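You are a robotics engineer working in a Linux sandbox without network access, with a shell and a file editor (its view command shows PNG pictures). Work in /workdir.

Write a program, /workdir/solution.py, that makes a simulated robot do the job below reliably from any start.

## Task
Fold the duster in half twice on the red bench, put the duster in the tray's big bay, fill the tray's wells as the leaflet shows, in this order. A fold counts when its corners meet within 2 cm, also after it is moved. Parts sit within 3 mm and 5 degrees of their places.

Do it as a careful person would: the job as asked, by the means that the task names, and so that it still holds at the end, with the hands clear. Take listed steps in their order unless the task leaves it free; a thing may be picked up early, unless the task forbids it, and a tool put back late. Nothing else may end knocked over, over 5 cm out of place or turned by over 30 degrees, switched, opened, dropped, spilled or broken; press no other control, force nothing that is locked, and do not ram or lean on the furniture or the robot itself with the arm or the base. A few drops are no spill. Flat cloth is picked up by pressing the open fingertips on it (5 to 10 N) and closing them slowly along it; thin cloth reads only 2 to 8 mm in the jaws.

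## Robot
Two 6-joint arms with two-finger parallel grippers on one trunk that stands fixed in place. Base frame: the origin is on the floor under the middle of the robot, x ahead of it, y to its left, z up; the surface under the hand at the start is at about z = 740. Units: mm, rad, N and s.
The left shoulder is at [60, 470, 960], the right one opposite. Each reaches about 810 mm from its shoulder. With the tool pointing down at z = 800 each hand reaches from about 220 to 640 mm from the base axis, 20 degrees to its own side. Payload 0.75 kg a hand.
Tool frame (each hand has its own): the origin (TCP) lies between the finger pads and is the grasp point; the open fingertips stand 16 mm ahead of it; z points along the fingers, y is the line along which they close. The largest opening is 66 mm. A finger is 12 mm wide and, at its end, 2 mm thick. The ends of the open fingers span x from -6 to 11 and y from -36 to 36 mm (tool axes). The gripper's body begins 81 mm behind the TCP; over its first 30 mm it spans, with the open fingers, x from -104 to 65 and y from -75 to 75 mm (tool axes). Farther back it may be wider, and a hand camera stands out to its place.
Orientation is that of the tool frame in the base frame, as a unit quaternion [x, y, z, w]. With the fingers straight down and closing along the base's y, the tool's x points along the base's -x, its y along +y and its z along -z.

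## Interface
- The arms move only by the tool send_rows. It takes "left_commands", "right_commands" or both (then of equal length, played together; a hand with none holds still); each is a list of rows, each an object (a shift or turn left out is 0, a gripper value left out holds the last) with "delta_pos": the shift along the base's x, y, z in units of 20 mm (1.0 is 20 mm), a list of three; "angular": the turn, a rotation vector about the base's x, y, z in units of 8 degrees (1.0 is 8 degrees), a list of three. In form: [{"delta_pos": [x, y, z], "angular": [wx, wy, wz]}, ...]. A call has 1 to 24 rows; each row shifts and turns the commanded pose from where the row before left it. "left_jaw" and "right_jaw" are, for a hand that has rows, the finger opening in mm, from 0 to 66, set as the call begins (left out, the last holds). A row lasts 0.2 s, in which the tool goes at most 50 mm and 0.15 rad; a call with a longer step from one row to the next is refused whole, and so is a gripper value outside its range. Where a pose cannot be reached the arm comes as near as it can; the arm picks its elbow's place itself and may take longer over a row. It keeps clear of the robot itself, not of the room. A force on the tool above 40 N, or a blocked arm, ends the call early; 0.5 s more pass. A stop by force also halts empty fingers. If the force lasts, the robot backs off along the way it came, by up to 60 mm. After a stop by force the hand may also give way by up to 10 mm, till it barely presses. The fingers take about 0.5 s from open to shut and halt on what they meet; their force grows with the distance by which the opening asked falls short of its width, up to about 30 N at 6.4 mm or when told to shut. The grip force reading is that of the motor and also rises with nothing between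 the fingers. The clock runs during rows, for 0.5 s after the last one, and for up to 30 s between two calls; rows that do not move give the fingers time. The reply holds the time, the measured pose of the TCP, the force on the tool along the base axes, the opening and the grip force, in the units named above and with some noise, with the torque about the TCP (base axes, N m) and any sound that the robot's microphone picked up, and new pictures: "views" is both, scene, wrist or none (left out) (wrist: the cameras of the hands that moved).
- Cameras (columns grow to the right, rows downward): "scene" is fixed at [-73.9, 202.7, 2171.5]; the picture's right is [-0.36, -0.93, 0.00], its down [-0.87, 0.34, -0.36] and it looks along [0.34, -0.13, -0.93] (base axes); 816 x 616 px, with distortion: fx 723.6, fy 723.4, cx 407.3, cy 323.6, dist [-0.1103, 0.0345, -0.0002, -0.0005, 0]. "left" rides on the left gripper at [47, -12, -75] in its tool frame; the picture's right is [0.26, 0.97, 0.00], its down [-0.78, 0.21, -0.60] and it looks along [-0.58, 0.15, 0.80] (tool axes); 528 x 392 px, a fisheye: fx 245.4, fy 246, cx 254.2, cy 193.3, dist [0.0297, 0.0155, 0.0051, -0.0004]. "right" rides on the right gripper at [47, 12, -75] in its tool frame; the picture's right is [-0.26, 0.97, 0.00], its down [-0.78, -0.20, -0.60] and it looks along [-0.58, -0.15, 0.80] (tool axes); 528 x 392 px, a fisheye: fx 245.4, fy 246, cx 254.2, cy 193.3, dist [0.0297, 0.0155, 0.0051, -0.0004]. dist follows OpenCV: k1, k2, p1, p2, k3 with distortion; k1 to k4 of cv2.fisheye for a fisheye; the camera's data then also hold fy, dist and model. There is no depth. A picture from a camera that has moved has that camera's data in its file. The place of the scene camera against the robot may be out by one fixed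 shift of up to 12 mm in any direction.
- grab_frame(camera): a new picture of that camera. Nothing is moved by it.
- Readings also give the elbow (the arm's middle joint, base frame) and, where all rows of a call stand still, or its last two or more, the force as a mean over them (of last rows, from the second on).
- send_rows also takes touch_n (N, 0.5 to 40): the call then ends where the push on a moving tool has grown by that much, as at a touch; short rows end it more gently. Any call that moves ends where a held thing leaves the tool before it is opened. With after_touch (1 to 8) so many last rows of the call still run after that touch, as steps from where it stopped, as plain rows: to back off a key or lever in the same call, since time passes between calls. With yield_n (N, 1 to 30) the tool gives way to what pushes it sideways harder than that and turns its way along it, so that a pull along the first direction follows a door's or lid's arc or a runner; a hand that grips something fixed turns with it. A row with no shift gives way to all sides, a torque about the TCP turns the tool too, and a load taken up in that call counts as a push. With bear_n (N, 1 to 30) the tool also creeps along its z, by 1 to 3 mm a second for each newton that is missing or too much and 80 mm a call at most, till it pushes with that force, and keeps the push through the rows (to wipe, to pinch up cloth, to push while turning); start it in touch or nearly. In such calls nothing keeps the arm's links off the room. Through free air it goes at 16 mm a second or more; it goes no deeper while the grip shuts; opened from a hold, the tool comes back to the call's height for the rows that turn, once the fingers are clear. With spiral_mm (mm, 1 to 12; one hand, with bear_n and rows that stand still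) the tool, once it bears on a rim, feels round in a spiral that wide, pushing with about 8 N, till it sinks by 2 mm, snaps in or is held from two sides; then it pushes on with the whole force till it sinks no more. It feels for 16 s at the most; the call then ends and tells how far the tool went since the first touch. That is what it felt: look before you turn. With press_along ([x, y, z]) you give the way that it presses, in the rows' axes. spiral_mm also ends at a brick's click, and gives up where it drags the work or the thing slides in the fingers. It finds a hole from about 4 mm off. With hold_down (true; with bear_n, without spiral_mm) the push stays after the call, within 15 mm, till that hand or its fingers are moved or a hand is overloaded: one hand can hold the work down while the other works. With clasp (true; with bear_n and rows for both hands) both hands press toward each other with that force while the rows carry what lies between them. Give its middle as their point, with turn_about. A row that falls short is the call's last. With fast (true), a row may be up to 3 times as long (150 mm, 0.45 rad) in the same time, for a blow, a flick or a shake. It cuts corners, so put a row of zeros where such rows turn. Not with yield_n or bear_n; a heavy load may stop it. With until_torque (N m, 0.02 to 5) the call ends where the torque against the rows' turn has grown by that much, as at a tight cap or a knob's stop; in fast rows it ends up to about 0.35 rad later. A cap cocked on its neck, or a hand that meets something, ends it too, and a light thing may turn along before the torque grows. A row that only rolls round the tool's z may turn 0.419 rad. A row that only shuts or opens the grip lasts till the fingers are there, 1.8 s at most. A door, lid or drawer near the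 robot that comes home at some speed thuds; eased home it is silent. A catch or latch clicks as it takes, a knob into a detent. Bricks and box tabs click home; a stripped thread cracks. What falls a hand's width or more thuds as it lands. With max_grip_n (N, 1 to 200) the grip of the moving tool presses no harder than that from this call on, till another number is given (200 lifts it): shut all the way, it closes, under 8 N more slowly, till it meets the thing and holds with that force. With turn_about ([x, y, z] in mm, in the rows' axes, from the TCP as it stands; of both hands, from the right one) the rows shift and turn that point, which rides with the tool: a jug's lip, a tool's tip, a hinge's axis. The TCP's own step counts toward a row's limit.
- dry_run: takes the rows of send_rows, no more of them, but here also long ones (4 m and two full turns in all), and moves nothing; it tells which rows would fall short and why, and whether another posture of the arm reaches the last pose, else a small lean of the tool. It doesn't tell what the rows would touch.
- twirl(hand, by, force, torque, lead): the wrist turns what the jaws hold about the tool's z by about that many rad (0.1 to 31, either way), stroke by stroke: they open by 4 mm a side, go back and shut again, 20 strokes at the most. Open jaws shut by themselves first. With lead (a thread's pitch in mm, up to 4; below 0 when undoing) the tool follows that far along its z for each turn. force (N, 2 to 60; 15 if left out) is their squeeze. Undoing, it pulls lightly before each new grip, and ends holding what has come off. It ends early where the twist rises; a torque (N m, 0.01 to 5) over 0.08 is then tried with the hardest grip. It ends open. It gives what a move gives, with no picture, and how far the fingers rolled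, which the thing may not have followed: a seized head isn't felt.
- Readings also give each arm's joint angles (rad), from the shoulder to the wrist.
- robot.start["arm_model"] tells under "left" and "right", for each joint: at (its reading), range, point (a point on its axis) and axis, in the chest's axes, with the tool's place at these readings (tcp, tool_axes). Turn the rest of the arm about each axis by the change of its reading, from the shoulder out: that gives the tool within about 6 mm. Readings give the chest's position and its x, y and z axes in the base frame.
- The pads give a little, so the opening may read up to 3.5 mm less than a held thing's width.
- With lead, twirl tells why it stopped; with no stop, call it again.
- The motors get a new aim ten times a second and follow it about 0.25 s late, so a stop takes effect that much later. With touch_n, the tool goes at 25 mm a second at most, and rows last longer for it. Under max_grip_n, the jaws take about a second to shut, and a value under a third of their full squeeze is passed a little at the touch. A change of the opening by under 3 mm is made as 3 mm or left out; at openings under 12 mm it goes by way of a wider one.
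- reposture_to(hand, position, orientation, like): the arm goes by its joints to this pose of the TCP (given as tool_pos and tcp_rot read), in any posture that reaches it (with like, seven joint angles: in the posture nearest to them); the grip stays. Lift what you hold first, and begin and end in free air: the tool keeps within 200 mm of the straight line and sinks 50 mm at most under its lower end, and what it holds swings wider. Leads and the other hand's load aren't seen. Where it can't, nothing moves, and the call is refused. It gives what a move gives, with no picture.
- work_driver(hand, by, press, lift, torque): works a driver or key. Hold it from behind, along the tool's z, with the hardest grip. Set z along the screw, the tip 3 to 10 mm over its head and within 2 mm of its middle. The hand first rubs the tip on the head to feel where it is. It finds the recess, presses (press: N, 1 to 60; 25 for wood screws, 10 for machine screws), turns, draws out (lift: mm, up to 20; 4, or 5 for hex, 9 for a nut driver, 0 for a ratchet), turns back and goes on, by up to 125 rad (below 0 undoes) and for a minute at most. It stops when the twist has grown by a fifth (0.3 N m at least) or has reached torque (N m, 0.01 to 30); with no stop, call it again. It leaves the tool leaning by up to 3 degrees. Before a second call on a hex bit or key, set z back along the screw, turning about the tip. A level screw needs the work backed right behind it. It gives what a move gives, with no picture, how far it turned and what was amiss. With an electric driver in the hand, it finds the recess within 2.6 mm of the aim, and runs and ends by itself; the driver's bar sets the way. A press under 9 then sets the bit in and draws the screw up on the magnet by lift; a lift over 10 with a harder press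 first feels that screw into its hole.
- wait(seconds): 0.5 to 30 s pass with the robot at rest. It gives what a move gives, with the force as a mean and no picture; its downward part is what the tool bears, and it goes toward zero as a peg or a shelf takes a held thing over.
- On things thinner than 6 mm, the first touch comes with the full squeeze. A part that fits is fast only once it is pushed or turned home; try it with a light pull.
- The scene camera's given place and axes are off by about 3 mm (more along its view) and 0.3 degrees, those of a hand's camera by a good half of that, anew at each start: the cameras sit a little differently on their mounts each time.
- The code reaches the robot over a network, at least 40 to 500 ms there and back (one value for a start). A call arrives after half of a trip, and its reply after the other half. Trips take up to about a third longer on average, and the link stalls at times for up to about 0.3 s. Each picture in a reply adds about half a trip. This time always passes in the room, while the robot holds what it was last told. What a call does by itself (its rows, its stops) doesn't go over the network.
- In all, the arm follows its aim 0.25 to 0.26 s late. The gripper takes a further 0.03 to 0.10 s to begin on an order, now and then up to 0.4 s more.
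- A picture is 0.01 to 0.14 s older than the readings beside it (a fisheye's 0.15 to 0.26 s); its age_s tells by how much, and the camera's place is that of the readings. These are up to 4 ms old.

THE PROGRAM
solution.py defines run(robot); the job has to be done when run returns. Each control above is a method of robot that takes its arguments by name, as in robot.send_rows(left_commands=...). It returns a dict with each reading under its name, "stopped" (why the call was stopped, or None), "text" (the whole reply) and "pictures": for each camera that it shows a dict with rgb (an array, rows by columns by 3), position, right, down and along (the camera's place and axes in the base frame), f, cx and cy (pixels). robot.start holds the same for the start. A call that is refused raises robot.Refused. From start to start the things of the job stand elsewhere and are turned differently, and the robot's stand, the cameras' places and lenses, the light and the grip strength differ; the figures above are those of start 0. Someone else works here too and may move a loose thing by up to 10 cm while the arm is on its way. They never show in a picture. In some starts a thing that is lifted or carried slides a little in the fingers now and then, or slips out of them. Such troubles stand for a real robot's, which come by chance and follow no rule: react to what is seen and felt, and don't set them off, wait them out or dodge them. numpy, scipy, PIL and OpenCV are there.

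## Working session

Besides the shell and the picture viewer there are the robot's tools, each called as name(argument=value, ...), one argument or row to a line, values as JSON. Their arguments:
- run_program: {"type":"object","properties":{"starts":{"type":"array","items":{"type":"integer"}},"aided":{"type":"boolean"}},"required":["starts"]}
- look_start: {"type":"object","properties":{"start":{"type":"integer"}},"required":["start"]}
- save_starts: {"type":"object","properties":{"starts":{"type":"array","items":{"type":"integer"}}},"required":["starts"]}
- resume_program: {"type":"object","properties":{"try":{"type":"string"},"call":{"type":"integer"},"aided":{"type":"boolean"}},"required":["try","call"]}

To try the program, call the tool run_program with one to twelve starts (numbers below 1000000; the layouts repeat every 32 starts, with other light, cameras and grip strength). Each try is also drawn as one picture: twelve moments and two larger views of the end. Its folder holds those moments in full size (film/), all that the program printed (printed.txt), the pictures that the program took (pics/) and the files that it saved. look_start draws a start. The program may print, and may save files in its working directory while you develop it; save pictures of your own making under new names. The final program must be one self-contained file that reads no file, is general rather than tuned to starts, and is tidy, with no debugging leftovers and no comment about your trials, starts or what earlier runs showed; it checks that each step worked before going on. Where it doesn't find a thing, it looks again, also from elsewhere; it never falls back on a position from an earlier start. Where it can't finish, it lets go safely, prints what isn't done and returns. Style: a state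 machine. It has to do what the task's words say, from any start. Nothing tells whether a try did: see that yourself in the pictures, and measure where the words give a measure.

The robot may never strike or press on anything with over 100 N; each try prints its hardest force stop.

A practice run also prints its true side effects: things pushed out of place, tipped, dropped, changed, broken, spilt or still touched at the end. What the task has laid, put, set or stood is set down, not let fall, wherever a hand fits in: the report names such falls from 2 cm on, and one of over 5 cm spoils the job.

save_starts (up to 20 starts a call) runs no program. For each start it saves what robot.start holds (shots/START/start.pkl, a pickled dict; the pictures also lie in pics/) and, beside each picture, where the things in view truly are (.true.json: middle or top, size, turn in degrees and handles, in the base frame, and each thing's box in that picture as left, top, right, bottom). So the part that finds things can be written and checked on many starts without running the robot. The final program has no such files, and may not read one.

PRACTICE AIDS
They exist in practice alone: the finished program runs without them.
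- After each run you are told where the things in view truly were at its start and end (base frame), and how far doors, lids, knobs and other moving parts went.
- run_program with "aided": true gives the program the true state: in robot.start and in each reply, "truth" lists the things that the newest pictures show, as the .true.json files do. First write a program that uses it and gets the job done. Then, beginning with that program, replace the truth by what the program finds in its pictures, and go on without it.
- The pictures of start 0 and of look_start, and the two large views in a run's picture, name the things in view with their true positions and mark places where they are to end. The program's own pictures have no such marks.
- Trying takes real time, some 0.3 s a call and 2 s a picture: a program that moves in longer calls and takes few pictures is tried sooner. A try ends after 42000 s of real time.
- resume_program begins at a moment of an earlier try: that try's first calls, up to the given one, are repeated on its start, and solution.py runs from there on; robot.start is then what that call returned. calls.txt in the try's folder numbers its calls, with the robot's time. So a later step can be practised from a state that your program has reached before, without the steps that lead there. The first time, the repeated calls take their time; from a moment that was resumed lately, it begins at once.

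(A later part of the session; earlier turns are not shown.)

View /workdir/tmp/a.png

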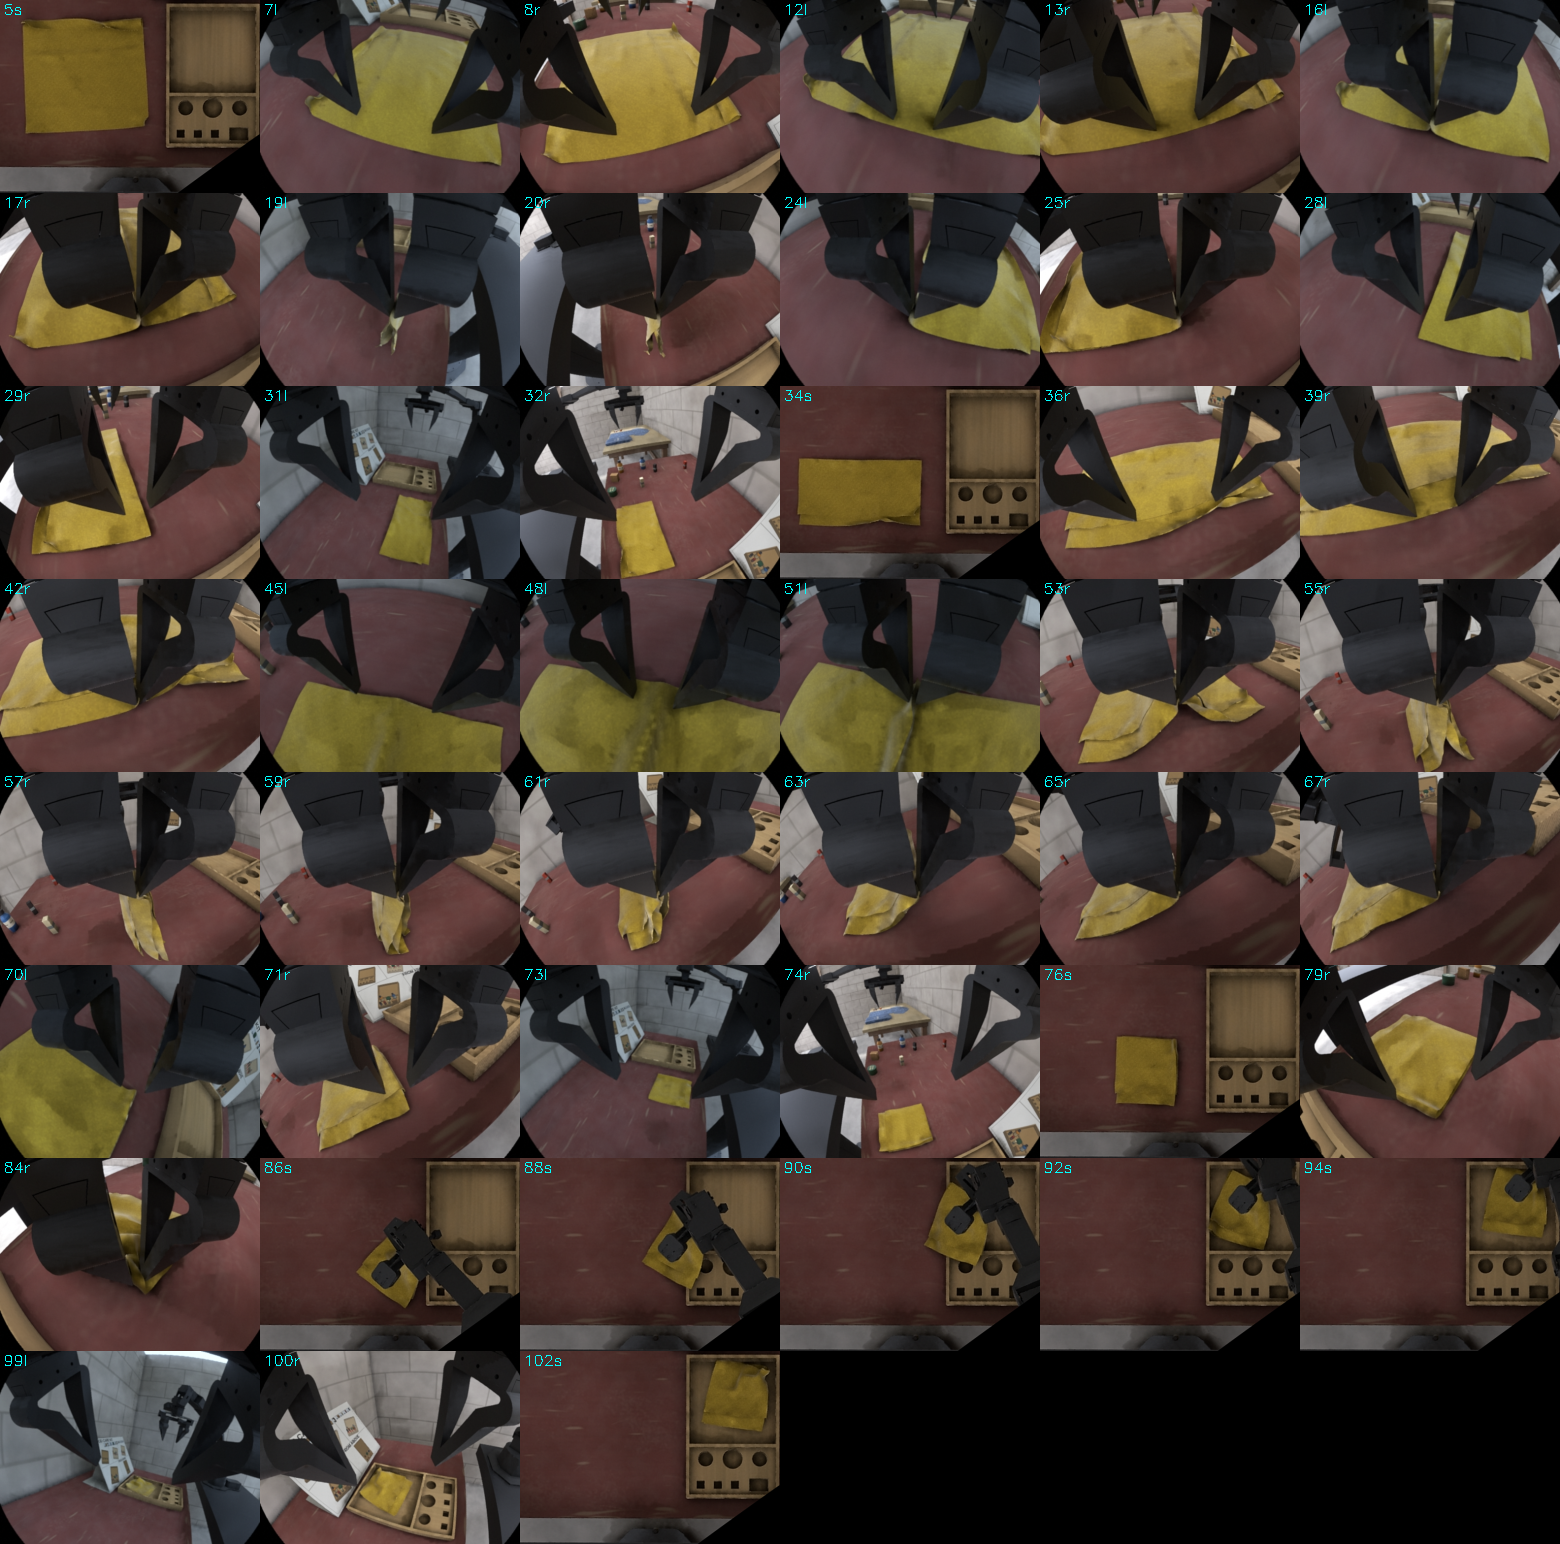

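```bash
cd /workdir/dev && wc -l src/*.py *.py && cat build.sh && cat src/00_head.py src/10_geom.py src/20_arm.py
```

```text
    45 src/00_head.py
   143 src/10_geom.py
   264 src/20_arm.py
    58 src/25_mask.py
   128 src/27_room.py
   240 src/30_world.py
    87 src/35_survey.py
   160 src/40_cloth.py
   397 src/45_fold.py
   268 src/50_shapes.py
   266 src/55_parts.py
    27 a1.py
    21 a2.py
     4 cal.py
    24 cl.py
     6 common.py
    47 devtail.py
    24 exp1.py
    27 exp10.py
    20 exp11.py
    31 exp12.py
    37 exp13.py
    24 exp14.py
    50 exp15.py
    34 exp16.py
    50 exp17.py
    16 exp18.py
    19 exp19.py
    32 exp2.py
    36 exp20.py
    20 exp21.py
    62 exp22.py
    27 exp3.py
    71 exp4.py
    33 exp5.py
    21 exp6.py
    33 exp7.py
     9 exp8.py
    28 exp9.py
    25 fing.py
    80 fit.py
    22 fit2.py
    26 fit3.py
    22 h1.py
    14 j1.py
    33 kin.py
    10 lane.py
     8 lg.py
    72 lib.py
    16 m1.py
    12 mkcal.py
    21 p1.py
    23 p2.py
    15 p3.py
     9 q1.py
     7 q2.py
  2081 sol.py
    18 t1.py
    26 t2.py
    11 t3.py
    18 t4.py
    15 v1.py
    19 v2.py
    17 v3.py
    10 v4.py
  5519 total
#!/bin/bash
# build.sh [experiment.py]  -> dev build ; build.sh final -> clean build
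cd /workdir/dev
python3 - "$@" <<'P'
import sys,glob,re
src='\n\n'.join(open(f).read().rstrip('\n')+'\n' for f in sorted(glob.glob('src/*.py')))
open('sol.py','w').write(src+'\ndef dbg(*a):\n    if VERBOSE: print(*a)\nVERBOSE=False\ndef keep(*a): pass\n')
if sys.argv[1:]==['final']:
    src=''.join(l for l in src.splitlines(True) if not re.match(r'\s*(dbg|keep)\(',l))
    open('../solution.py','w').write(src)
elif sys.argv[1:]:
    open('../solution.py','w').write(src+open('devtail.py').read()+''.join(open(f).read() for f in sys.argv[1:])+'\nrun=_wrap(run)\n')
P
"""Pack the wood care kit: spread and fold the duster, stow it, then fill the tray's wells.

Lengths are in mm and angles in rad. Places are given in the base frame; each arm is
calibrated against the bench and the tray, so that its true pose is known.
"""
import copy
import itertools
from dataclasses import dataclass, field

import cv2
import numpy as np
from scipy import ndimage
from scipy.optimize import least_squares
from scipy.spatial.transform import Rotation

BENCH_Z = 740.0
BENCH_SIZE = (700.0, 1300.0)
TRAY_SIZE = (356.0, 232.0)
TRAY_RIM_Z = BENCH_Z + 32
TRAY_PLATE_Z = BENCH_Z + 24
TRAY_FLOOR_Z = BENCH_Z + 8
BIG_BAY = (63.0, 0.0, 214.0, 216.0)     # middle and size in the tray's frame
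WELL_BAY = (-111.0, 0.0, 118.0, 216.0)

# The leaflet's plan in the order of its steps: middle and size of each part's well.
WELLS = {
    "beeswax tin": (-80.0, 0.0, 50.0),
    "soap bottle": (-80.0, -68.0, 38.0),
    "oil bottle": (-80.0, 68.0, 38.0),
    "cork rubber": (-145.0, -66.0, 32.0, 48.0),
    "cream filler stick": (-145.0, -6.0, 20.0, 20.0),
    "red filler stick": (-145.0, 37.0, 20.0, 20.0),
    "black filler stick": (-145.0, 80.0, 20.0, 20.0),
}

HANDS = ("left", "right")
OPEN = 66.0
TIP = 16.0
UP = np.array([0.0, 0.0, 1.0])
DOWN = np.diag([-1.0, 1.0, -1.0])
DEG = np.pi / 180


class Trouble(Exception):
    """A step could not be carried out."""
# ---------------------------------------------------------------- geometry

def rot_z(a):
    c, s = np.cos(a), np.sin(a)
    return np.array([[c, -s, 0], [s, c, 0], [0, 0, 1]])


def rot_y(a):
    c, s = np.cos(a), np.sin(a)
    return np.array([[c, 0, s], [0, 1, 0], [-s, 0, c]])


def turn(vector):
    return cv2.Rodrigues(np.array(vector, float))[0]


def turn_of(matrix):
    return Rotation.from_matrix(matrix).as_rotvec()


def norm(v):
    return np.linalg.norm(v, axis=-1)


def unit(v):
    v = np.asarray(v, float)
    return v / np.maximum(norm(v), 1e-9)[..., None]


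def wrap(angle, period=2 * np.pi):
    return (angle + period / 2) % period - period / 2


def heading(v):
    return np.arctan2(v[1], v[0])


def along(angle):
    return np.array([np.cos(angle), np.sin(angle), 0.0])


def at_height(p, z):
    return np.array([p[0], p[1], z], float)


def attitude(yaw, tilt=(0.0, 0.0, 0.0)):
    """Tool axes: pointing down, the camera facing along yaw, then tipped by a level turn."""
    return turn(tilt) @ rot_z(yaw) @ DOWN


def leaning(direction, angle):
    """The level turn that swings downward fingers toward a heading."""
    return along(direction - np.pi / 2) * angle


def tilt_of(axes):
    z = axes[:, 2]
    return leaning(heading(z), np.arccos(np.clip(-z[2], -1, 1)))


def yaw_of(axes):
    return heading(-(turn(-tilt_of(axes)) @ axes)[:, 0])


def to_world(place, points):
    """Points of a level frame at place = (x, y, yaw) in the base frame."""
    return np.asarray(points, float) @ rot_z(place[2]).T + at_height(place, 0)


def to_local(place, points):
    return (np.asarray(points, float) - at_height(place, 0)) @ rot_z(place[2])


def segment_distance(points, a, b):
    share = np.clip((points - a) @ (b - a) / max((b - a) @ (b - a), 1e-9), 0, 1)
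    return norm(points - a - np.multiply.outer(share, b - a))


class View:
    """A picture with its camera's place and lens."""

    def __init__(self, picture):
        self.rgb = np.ascontiguousarray(picture["rgb"])
        self.position = np.array(picture["position"], float)
        u, _, v = np.linalg.svd(np.array([picture[k] for k in ("right", "down", "along")]).T)
        self.axes = u @ v
        self.focal = np.array([picture["f"], picture.get("fy", picture["f"])], float)
        self.centre = np.array([picture["cx"], picture["cy"]], float)
        self.dist = np.array(picture.get("dist", np.zeros(5)), float)
        self.fisheye = picture.get("model") == "fisheye"
        self.clear = np.ones(self.rgb.shape[:2], np.uint8)
        self.maps = {}
        self.reading = None
        self.tool = None

    def placed(self, position, axes):
        other = copy.copy(self)
        other.position, other.axes = position, axes
        return other

    def nudged(self, change):
        return self.placed(self.position + change[:3], turn(change[3:] * DEG) @ self.axes)

    def project(self, points):
        q = (np.asarray(points, float) - self.position) @ self.axes
        if self.fisheye:
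            r = np.hypot(q[..., 0], q[..., 1]) + 1e-9
            t = np.arctan2(r, q[..., 2])
            scale = t * np.polyval([*self.dist[::-1], 1], np.minimum(t * t, 3)) / r
            return q[..., :2] * scale[..., None] * self.focal + self.centre
        depth = np.maximum(q[..., 2], 1)
        x, y = q[..., 0] / depth, q[..., 1] / depth
        k1, k2, p1, p2, k3 = self.dist
        r2 = np.minimum(x * x + y * y, 1.5)
        gain = 1 + r2 * (k1 + r2 * (k2 + r2 * k3)) + np.clip(2 * (p1 * y + p2 * x), -.1, .1)
        return np.stack([x * gain + p2 * r2, y * gain + p1 * r2], -1) * self.focal + self.centre

    def rays(self, pixels):
        pixels = np.asarray(pixels, float)
        lens = np.array([[self.focal[0], 0, self.centre[0]],
                         [0, self.focal[1], self.centre[1]], [0, 0, 1]])
        undistort = cv2.fisheye.undistortPoints if self.fisheye else cv2.undistortPoints
        flat = undistort(pixels.reshape(-1, 1, 2).copy(), lens, self.dist).reshape(-1, 2)
        rays = unit(np.c_[flat, np.ones(len(flat))]) @ self.axes.T
        return rays.reshape(pixels.shape[:-1] + (3,))

    def hit(self, pixels, z):
        rays = self.rays(pixels)
        reach = (z - self.position[2]) / np.minimum(rays[..., 2], -1e-3)
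        return self.position + rays * reach[..., None]

    def sample(self, image, points, mode=cv2.INTER_LINEAR):
        return sample(image, self.project(points), mode)

    def sees(self, points):
        return self.sample(self.clear, points, cv2.INTER_NEAREST) > 0


def sample(image, pixels, mode=cv2.INTER_LINEAR):
    """Values of an image at an array of pixels; zero outside it."""
    grid = np.clip(pixels, -99, 9999).astype(np.float32)
    values = cv2.remap(image, grid.reshape(-1, grid.shape[-2], 2), None, mode)
    return values.reshape(grid.shape[:-1] + image.shape[2:])
# ---------------------------------------------------------------- arms

UPPER_ARM = np.array([60.0, 0.0, 300.0])
FOREARM = 300.0
HAND_LENGTH = 199.7
JOINT_FRICTION = np.array([2.2, 14.0, 6.5, 1.0, 3.0, 3.0]) * 1e-3   # as lag behind the aim
JOINT_SOFTNESS = np.array([0, 3.27, 0.87, 3.33, 5.73, 0]) * 1e-6      # per N mm
HAND_WEIGHT, ELBOW_WEIGHT = 15.0, 3.67


class Arm:
    """Kinematics of one arm, its readings, and the error between read and true poses.

    The error holds six joint offsets, a shift and turn of the shoulder, and a shift and
    turn of the camera on its mount (mm and degrees).
    """

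    def __init__(self, name, start):
        model = start["arm_model"][name]
        self.name = name
        self.side = 1 if name == "left" else -1
        self.shoulder = np.round(start["chest position"]) + model["point"][1]
        self.signs = np.array([-self.side, 1, 1, -self.side, 1, -self.side])
        self.low, self.high = np.delete(model["range"], 2, axis=0).T
        self.error = np.zeros(18)
        self.lag = np.zeros(6)
        self.read(start)
        self.resync()
        view = View(start["pictures"][name])
        p, axes = self.read_pose
        self.mount = (view.position - p) @ axes, axes.T @ view.axes

    def read(self, reply):
        self.read_pose = (np.array(reply[self.name + "_tool_pos"], float),
                          Rotation.from_quat(reply[self.name + "_tcp_rot"]).as_matrix())
        self.joints = np.delete(reply[self.name + "_joint angles"], 2) * self.signs
        self.gap = reply[self.name + "_finger_gap"]
        self.force = np.array(reply.get(self.name + "_mean force", reply[self.name + "_ft_force"]))
        self.p, self.axes = self.true_pose(*self.read_pose, self.joints)

    def resync(self):
        """Take the pose that the arm has come to rest in as the one it aims at."""
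        self.p, self.axes = self.true_pose(*self.read_pose, self.joints)
        self.aim = self.p, self.axes
        self.aim_joints = self.solve(*self.read_pose)
        self.command = self.offset(*self.read_pose, self.aim_joints,
                                   self.sag(self.aim_joints) + self.lag)

    def chain(self, q):
        """Elbow, wrist, TCP and the axes of the forearm's end and of the tool."""
        axes = rot_z(q[0]) @ rot_y(q[1])
        elbow = self.shoulder + axes @ UPPER_ARM
        fore = axes @ rot_y(q[2]) @ rot_z(q[3])
        wrist = elbow + fore[:, 2] * FOREARM
        tool = fore @ rot_y(q[4]) @ rot_z(q[5])
        return elbow, wrist, wrist + tool[:, 2] * HAND_LENGTH, fore, tool

    def solve(self, p, axes):
        """Joint angles for a read pose; the elbow is straight where it is too far."""
        wrist = p - axes[:, 2] * HAND_LENGTH - self.shoulder
        upper, crook = norm(UPPER_ARM), np.arctan2(UPPER_ARM[0], UPPER_ARM[2])
        cosine = (wrist @ wrist - upper ** 2 - FOREARM ** 2) / (2 * upper * FOREARM)
        bend = np.arccos(np.clip(cosine, -1, 1))
        lift = (np.arctan2(norm(wrist[:2]), wrist[2])
                - np.arctan2(FOREARM * np.sin(bend), upper + FOREARM * np.cos(bend)))
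        rest = (rot_z(heading(wrist)) @ rot_y(lift + bend)).T @ axes
        return np.array([heading(wrist), lift - crook, bend + crook, heading(rest[:, 2]),
                         np.arccos(np.clip(rest[2, 2], -1, 1)), np.arctan2(rest[2, 1], -rest[2, 0])])

    def slack(self, p, axes):
        """The least angle by which a true pose keeps the joints off their ends, and the
        elbow and the wrist from standing straight."""
        q = self.as_read(p, axes)[2]
        return min(*(q - self.low - 0.05), *(self.high - q - 0.05), (q[2] - 0.42) / 2,
                   q[4] - 0.2, 1.45 - abs(q[3]))

    def stretch(self, p, axes):
        return norm(p - axes[:, 2] * HAND_LENGTH - self.shoulder)

    def reaches(self, p, axes):
        return self.slack(p, axes) > 0.02

    def offset(self, p, axes, q, change):
        before, after = self.chain(q), self.chain(q + change)
        return p + after[2] - before[2], after[4] @ before[4].T @ axes

    def give(self, q, lever):
        """How far the joints yield to one newton that pushes the hand up, lever mm from the wrist."""
        elbow, wrist, _, fore, tool = self.chain(q)
        out, hand = along(q[0]), tool[:, 2] * lever
        moment = np.cross(hand, -UP) @ fore
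        return -JOINT_SOFTNESS * [0, out @ (wrist + hand - self.shoulder), out @ (wrist + hand - elbow),
                                  moment[2], moment[1], 0]

    def sag(self, q):
        """How far the joints' aims must lead for the arm to hang at q."""
        lead = self.give(q, 100) * HAND_WEIGHT
        lead[1] -= JOINT_SOFTNESS[1] * ELBOW_WEIGHT * along(q[0]) @ (self.chain(q)[0] - self.shoulder)
        return lead

    def true_pose(self, p, axes, q, error=None):
        error = self.error if error is None else error
        p, axes = self.offset(p, axes, q, error[:6] * DEG)
        base = turn(error[9:12] * DEG)
        return self.shoulder + error[6:9] + base @ (p - self.shoulder), base @ axes

    def as_read(self, p, axes):
        """The readings (place, axes, joints) at which the tool truly has this pose."""
        read_p, read_axes = p, axes
        for _ in range(3):
            got_p, got_axes = self.true_pose(read_p, read_axes, self.solve(read_p, read_axes))
            read_p, read_axes = read_p + p - got_p, read_axes @ got_axes.T @ axes
        read_axes = turn(turn_of(read_axes))
        return read_p, read_axes, self.solve(read_p, read_axes)

    def locate(self, view, error=None):
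        """The view of this hand's camera from where it truly was."""
        error = self.error if error is None else error
        p, axes = self.true_pose(*view.reading, error)
        view = view.placed(p + axes @ (self.mount[0] + error[12:15]),
                           axes @ turn(error[15:] * DEG) @ self.mount[1])
        view.tool = p, axes
        return view

    def view(self, picture):
        view = View(picture)
        axes = view.axes @ self.mount[1].T
        view.reading = view.position - axes @ self.mount[0], axes, self.joints
        view.clear = finger_free(view.placed(*self.mount), self.gap)
        return self.locate(view)

    def bearing(self, p):
        return heading(p - self.shoulder)

    def eased(self, p, yaw, tilt=(0.0, 0.0, 0.0), most=60 * DEG, tip=0.0):
        """The pose with the point tip mm ahead of the TCP at p, leaning outward as little as
        it must beyond the given tilt; None where it is out of reach."""
        for lean in np.arange(0, most + 1e-6, 2.5 * DEG):
            axes = attitude(yaw, tilt + leaning(self.bearing(p), lean))
            if self.reaches(p - axes[:, 2] * tip, axes):
                return p - axes[:, 2] * tip, axes
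        return None

    def gazing(self, p, target, below=22 * DEG):
        """A pose at p whose camera has the target this far off the fingers' direction."""
        sight = np.asarray(target, float) - p
        slope = np.arctan2(norm(sight[:2]) + 47, 75 - sight[2])
        poses = (self.eased(np.array(p, float), heading(sight),
                            leaning(heading(sight), (slope - below) * share))
                 for share in (1, 0.8, 0.6, 0.4, 0))
        return next(filter(None, poses), None)

    @property
    def rest(self):
        return np.array([270.0, self.side * 490.0, 1010.0]), attitude(0)

    def spell(self, p, axes):
        """A pose as seven numbers that can be blended without passing the wrist's end."""
        bearing = self.bearing(p)
        return np.r_[p, bearing + wrap(yaw_of(axes) - bearing), tilt_of(axes)]

    def way(self, start, end, count):
        """Poses from start to end: straight, or by the joints where that would flip the wrist."""
        marks = np.linspace(self.spell(*start), self.spell(*end), count + 1)[1:]
        poses = [(mark[:3], attitude(mark[3], mark[4:])) for mark in marks]
        least = min(self.slack(*start), self.slack(*end), 0) - 0.06
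        if all(self.slack(*pose) > least for pose in poses[::2]):
            return poses
        dbg("by joints", self.name, start[0], end[0])
        joints = np.linspace(self.as_read(*start)[2], self.as_read(*end)[2], count + 1)[1:]
        return [self.true_pose(*self.chain(q)[2::2], q) for q in joints]

    def row_to(self, p, axes):
        """The row that brings the tool to a true pose, allowing for sag and friction."""
        read_p, read_axes, q = self.as_read(p, axes)
        self.lag = np.clip(self.lag + 12 * (q - self.aim_joints), -JOINT_FRICTION, JOINT_FRICTION)
        command = self.offset(read_p, read_axes, q, self.sag(q) + self.lag)
        row = np.r_[command[0] - self.command[0], turn_of(command[1] @ self.command[1].T)]
        self.aim, self.aim_joints, self.command = (p, axes), q, command
        return row


class Rig:
    """Moves the arms between true poses and takes pictures."""

    def __init__(self, robot):
        self.robot = robot
        self.left, self.right = (Arm(name, robot.start) for name in HANDS)
        self.arms = self.left, self.right
        self.scene_error = np.zeros(6)
        self.halt = None

    def other(self, arm):
        return self.left if arm is self.right else self.right

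    def take(self, reply):
        for arm in self.arms:
            arm.read(reply)
        short = [key for key in reply if "out of reach" in key]
        self.halt = reply["stopped"] or (short[0] if short else None)

    def send(self, rows, jaws=None, **options):
        """Play rows (arm -> array) in as many calls as it takes; False if they were cut short."""
        for arm, gap in (jaws or {}).items():
            options[arm.name + "_jaw"] = float(np.clip(gap, 0, OPEN))
        count = len(next(iter(rows.values())))
        for part in np.array_split(np.arange(count), -(-count // 24)):
            for arm, table in rows.items():
                options[arm.name + "_commands"] = [
                    {"delta_pos": (row[:3] / 20).tolist(), "angular": (row[3:] / (8 * DEG)).tolist()}
                    for row in np.asarray(table, float)[part]]
            self.take(self.robot.send_rows(**options))
            if self.halt:
                for arm in rows:
                    arm.resync()
                return False
        return True

    def move(self, routes, speed=180.0, jaws=None, free=True, rest=1, **options):
        """Lead arms through their waypoints (arm -> list of true poses), keeping in step.

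        After a free move the arm is taken to be where it was aimed, so that the next move
        makes up for what it missed. Without free, a miss stays on as a push.
        """
        rows = {arm: [] for arm in routes}
        for leg in zip(*routes.values()):
            spans = [arm.spell(*pose) - arm.spell(*arm.aim) for arm, pose in zip(routes, leg)]
            count = int(np.ceil(max(max(norm(s[:3]) / (0.2 * speed), norm(s[3:]) / 0.125, 0.5)
                                    for s in spans)))
            for poses in zip(*[arm.way(arm.aim, pose, count) for arm, pose in zip(routes, leg)]):
                row = {arm: arm.row_to(*pose) for arm, pose in zip(routes, poses)}
                pieces = 1 + int(max(max(norm(r[:3]) / 49, norm(r[3:]) / 0.148) for r in row.values()))
                for arm in routes:
                    rows[arm] += [row[arm] / pieces] * pieces
        done = self.send({arm: table + [np.zeros(6)] * rest for arm, table in rows.items()},
                         jaws, **options)
        if free:
            for arm in routes:
                arm.resync()
        return done

    def settle(self, poses, within=1.5, tries=3):
        """Correct arms in free air (arm -> true pose) till they are there."""
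        for _ in range(tries):
            off = {arm: [pose] for arm, pose in poses.items()
                   if norm(arm.p - pose[0]) > within
                   or norm(turn_of(pose[1] @ arm.axes.T)) > within * 0.7 * DEG}
            if not off:
                return
            self.move(off)

    def grip(self, jaws, rows=3, **options):
        return self.send({arm: np.zeros((rows, 6)) for arm in jaws}, jaws, **options)

    def look(self, arm):
        return arm.view(self.robot.grab_frame(camera=arm.name)["pictures"][arm.name])

    def scene_view(self, picture):
        view = View(picture).nudged(self.scene_error)
        view.clear = arm_free(view, {arm: arm.joints for arm in self.arms})
        return view

    def overview(self):
        return self.scene_view(self.robot.grab_frame(camera="scene")["pictures"]["scene"])
```

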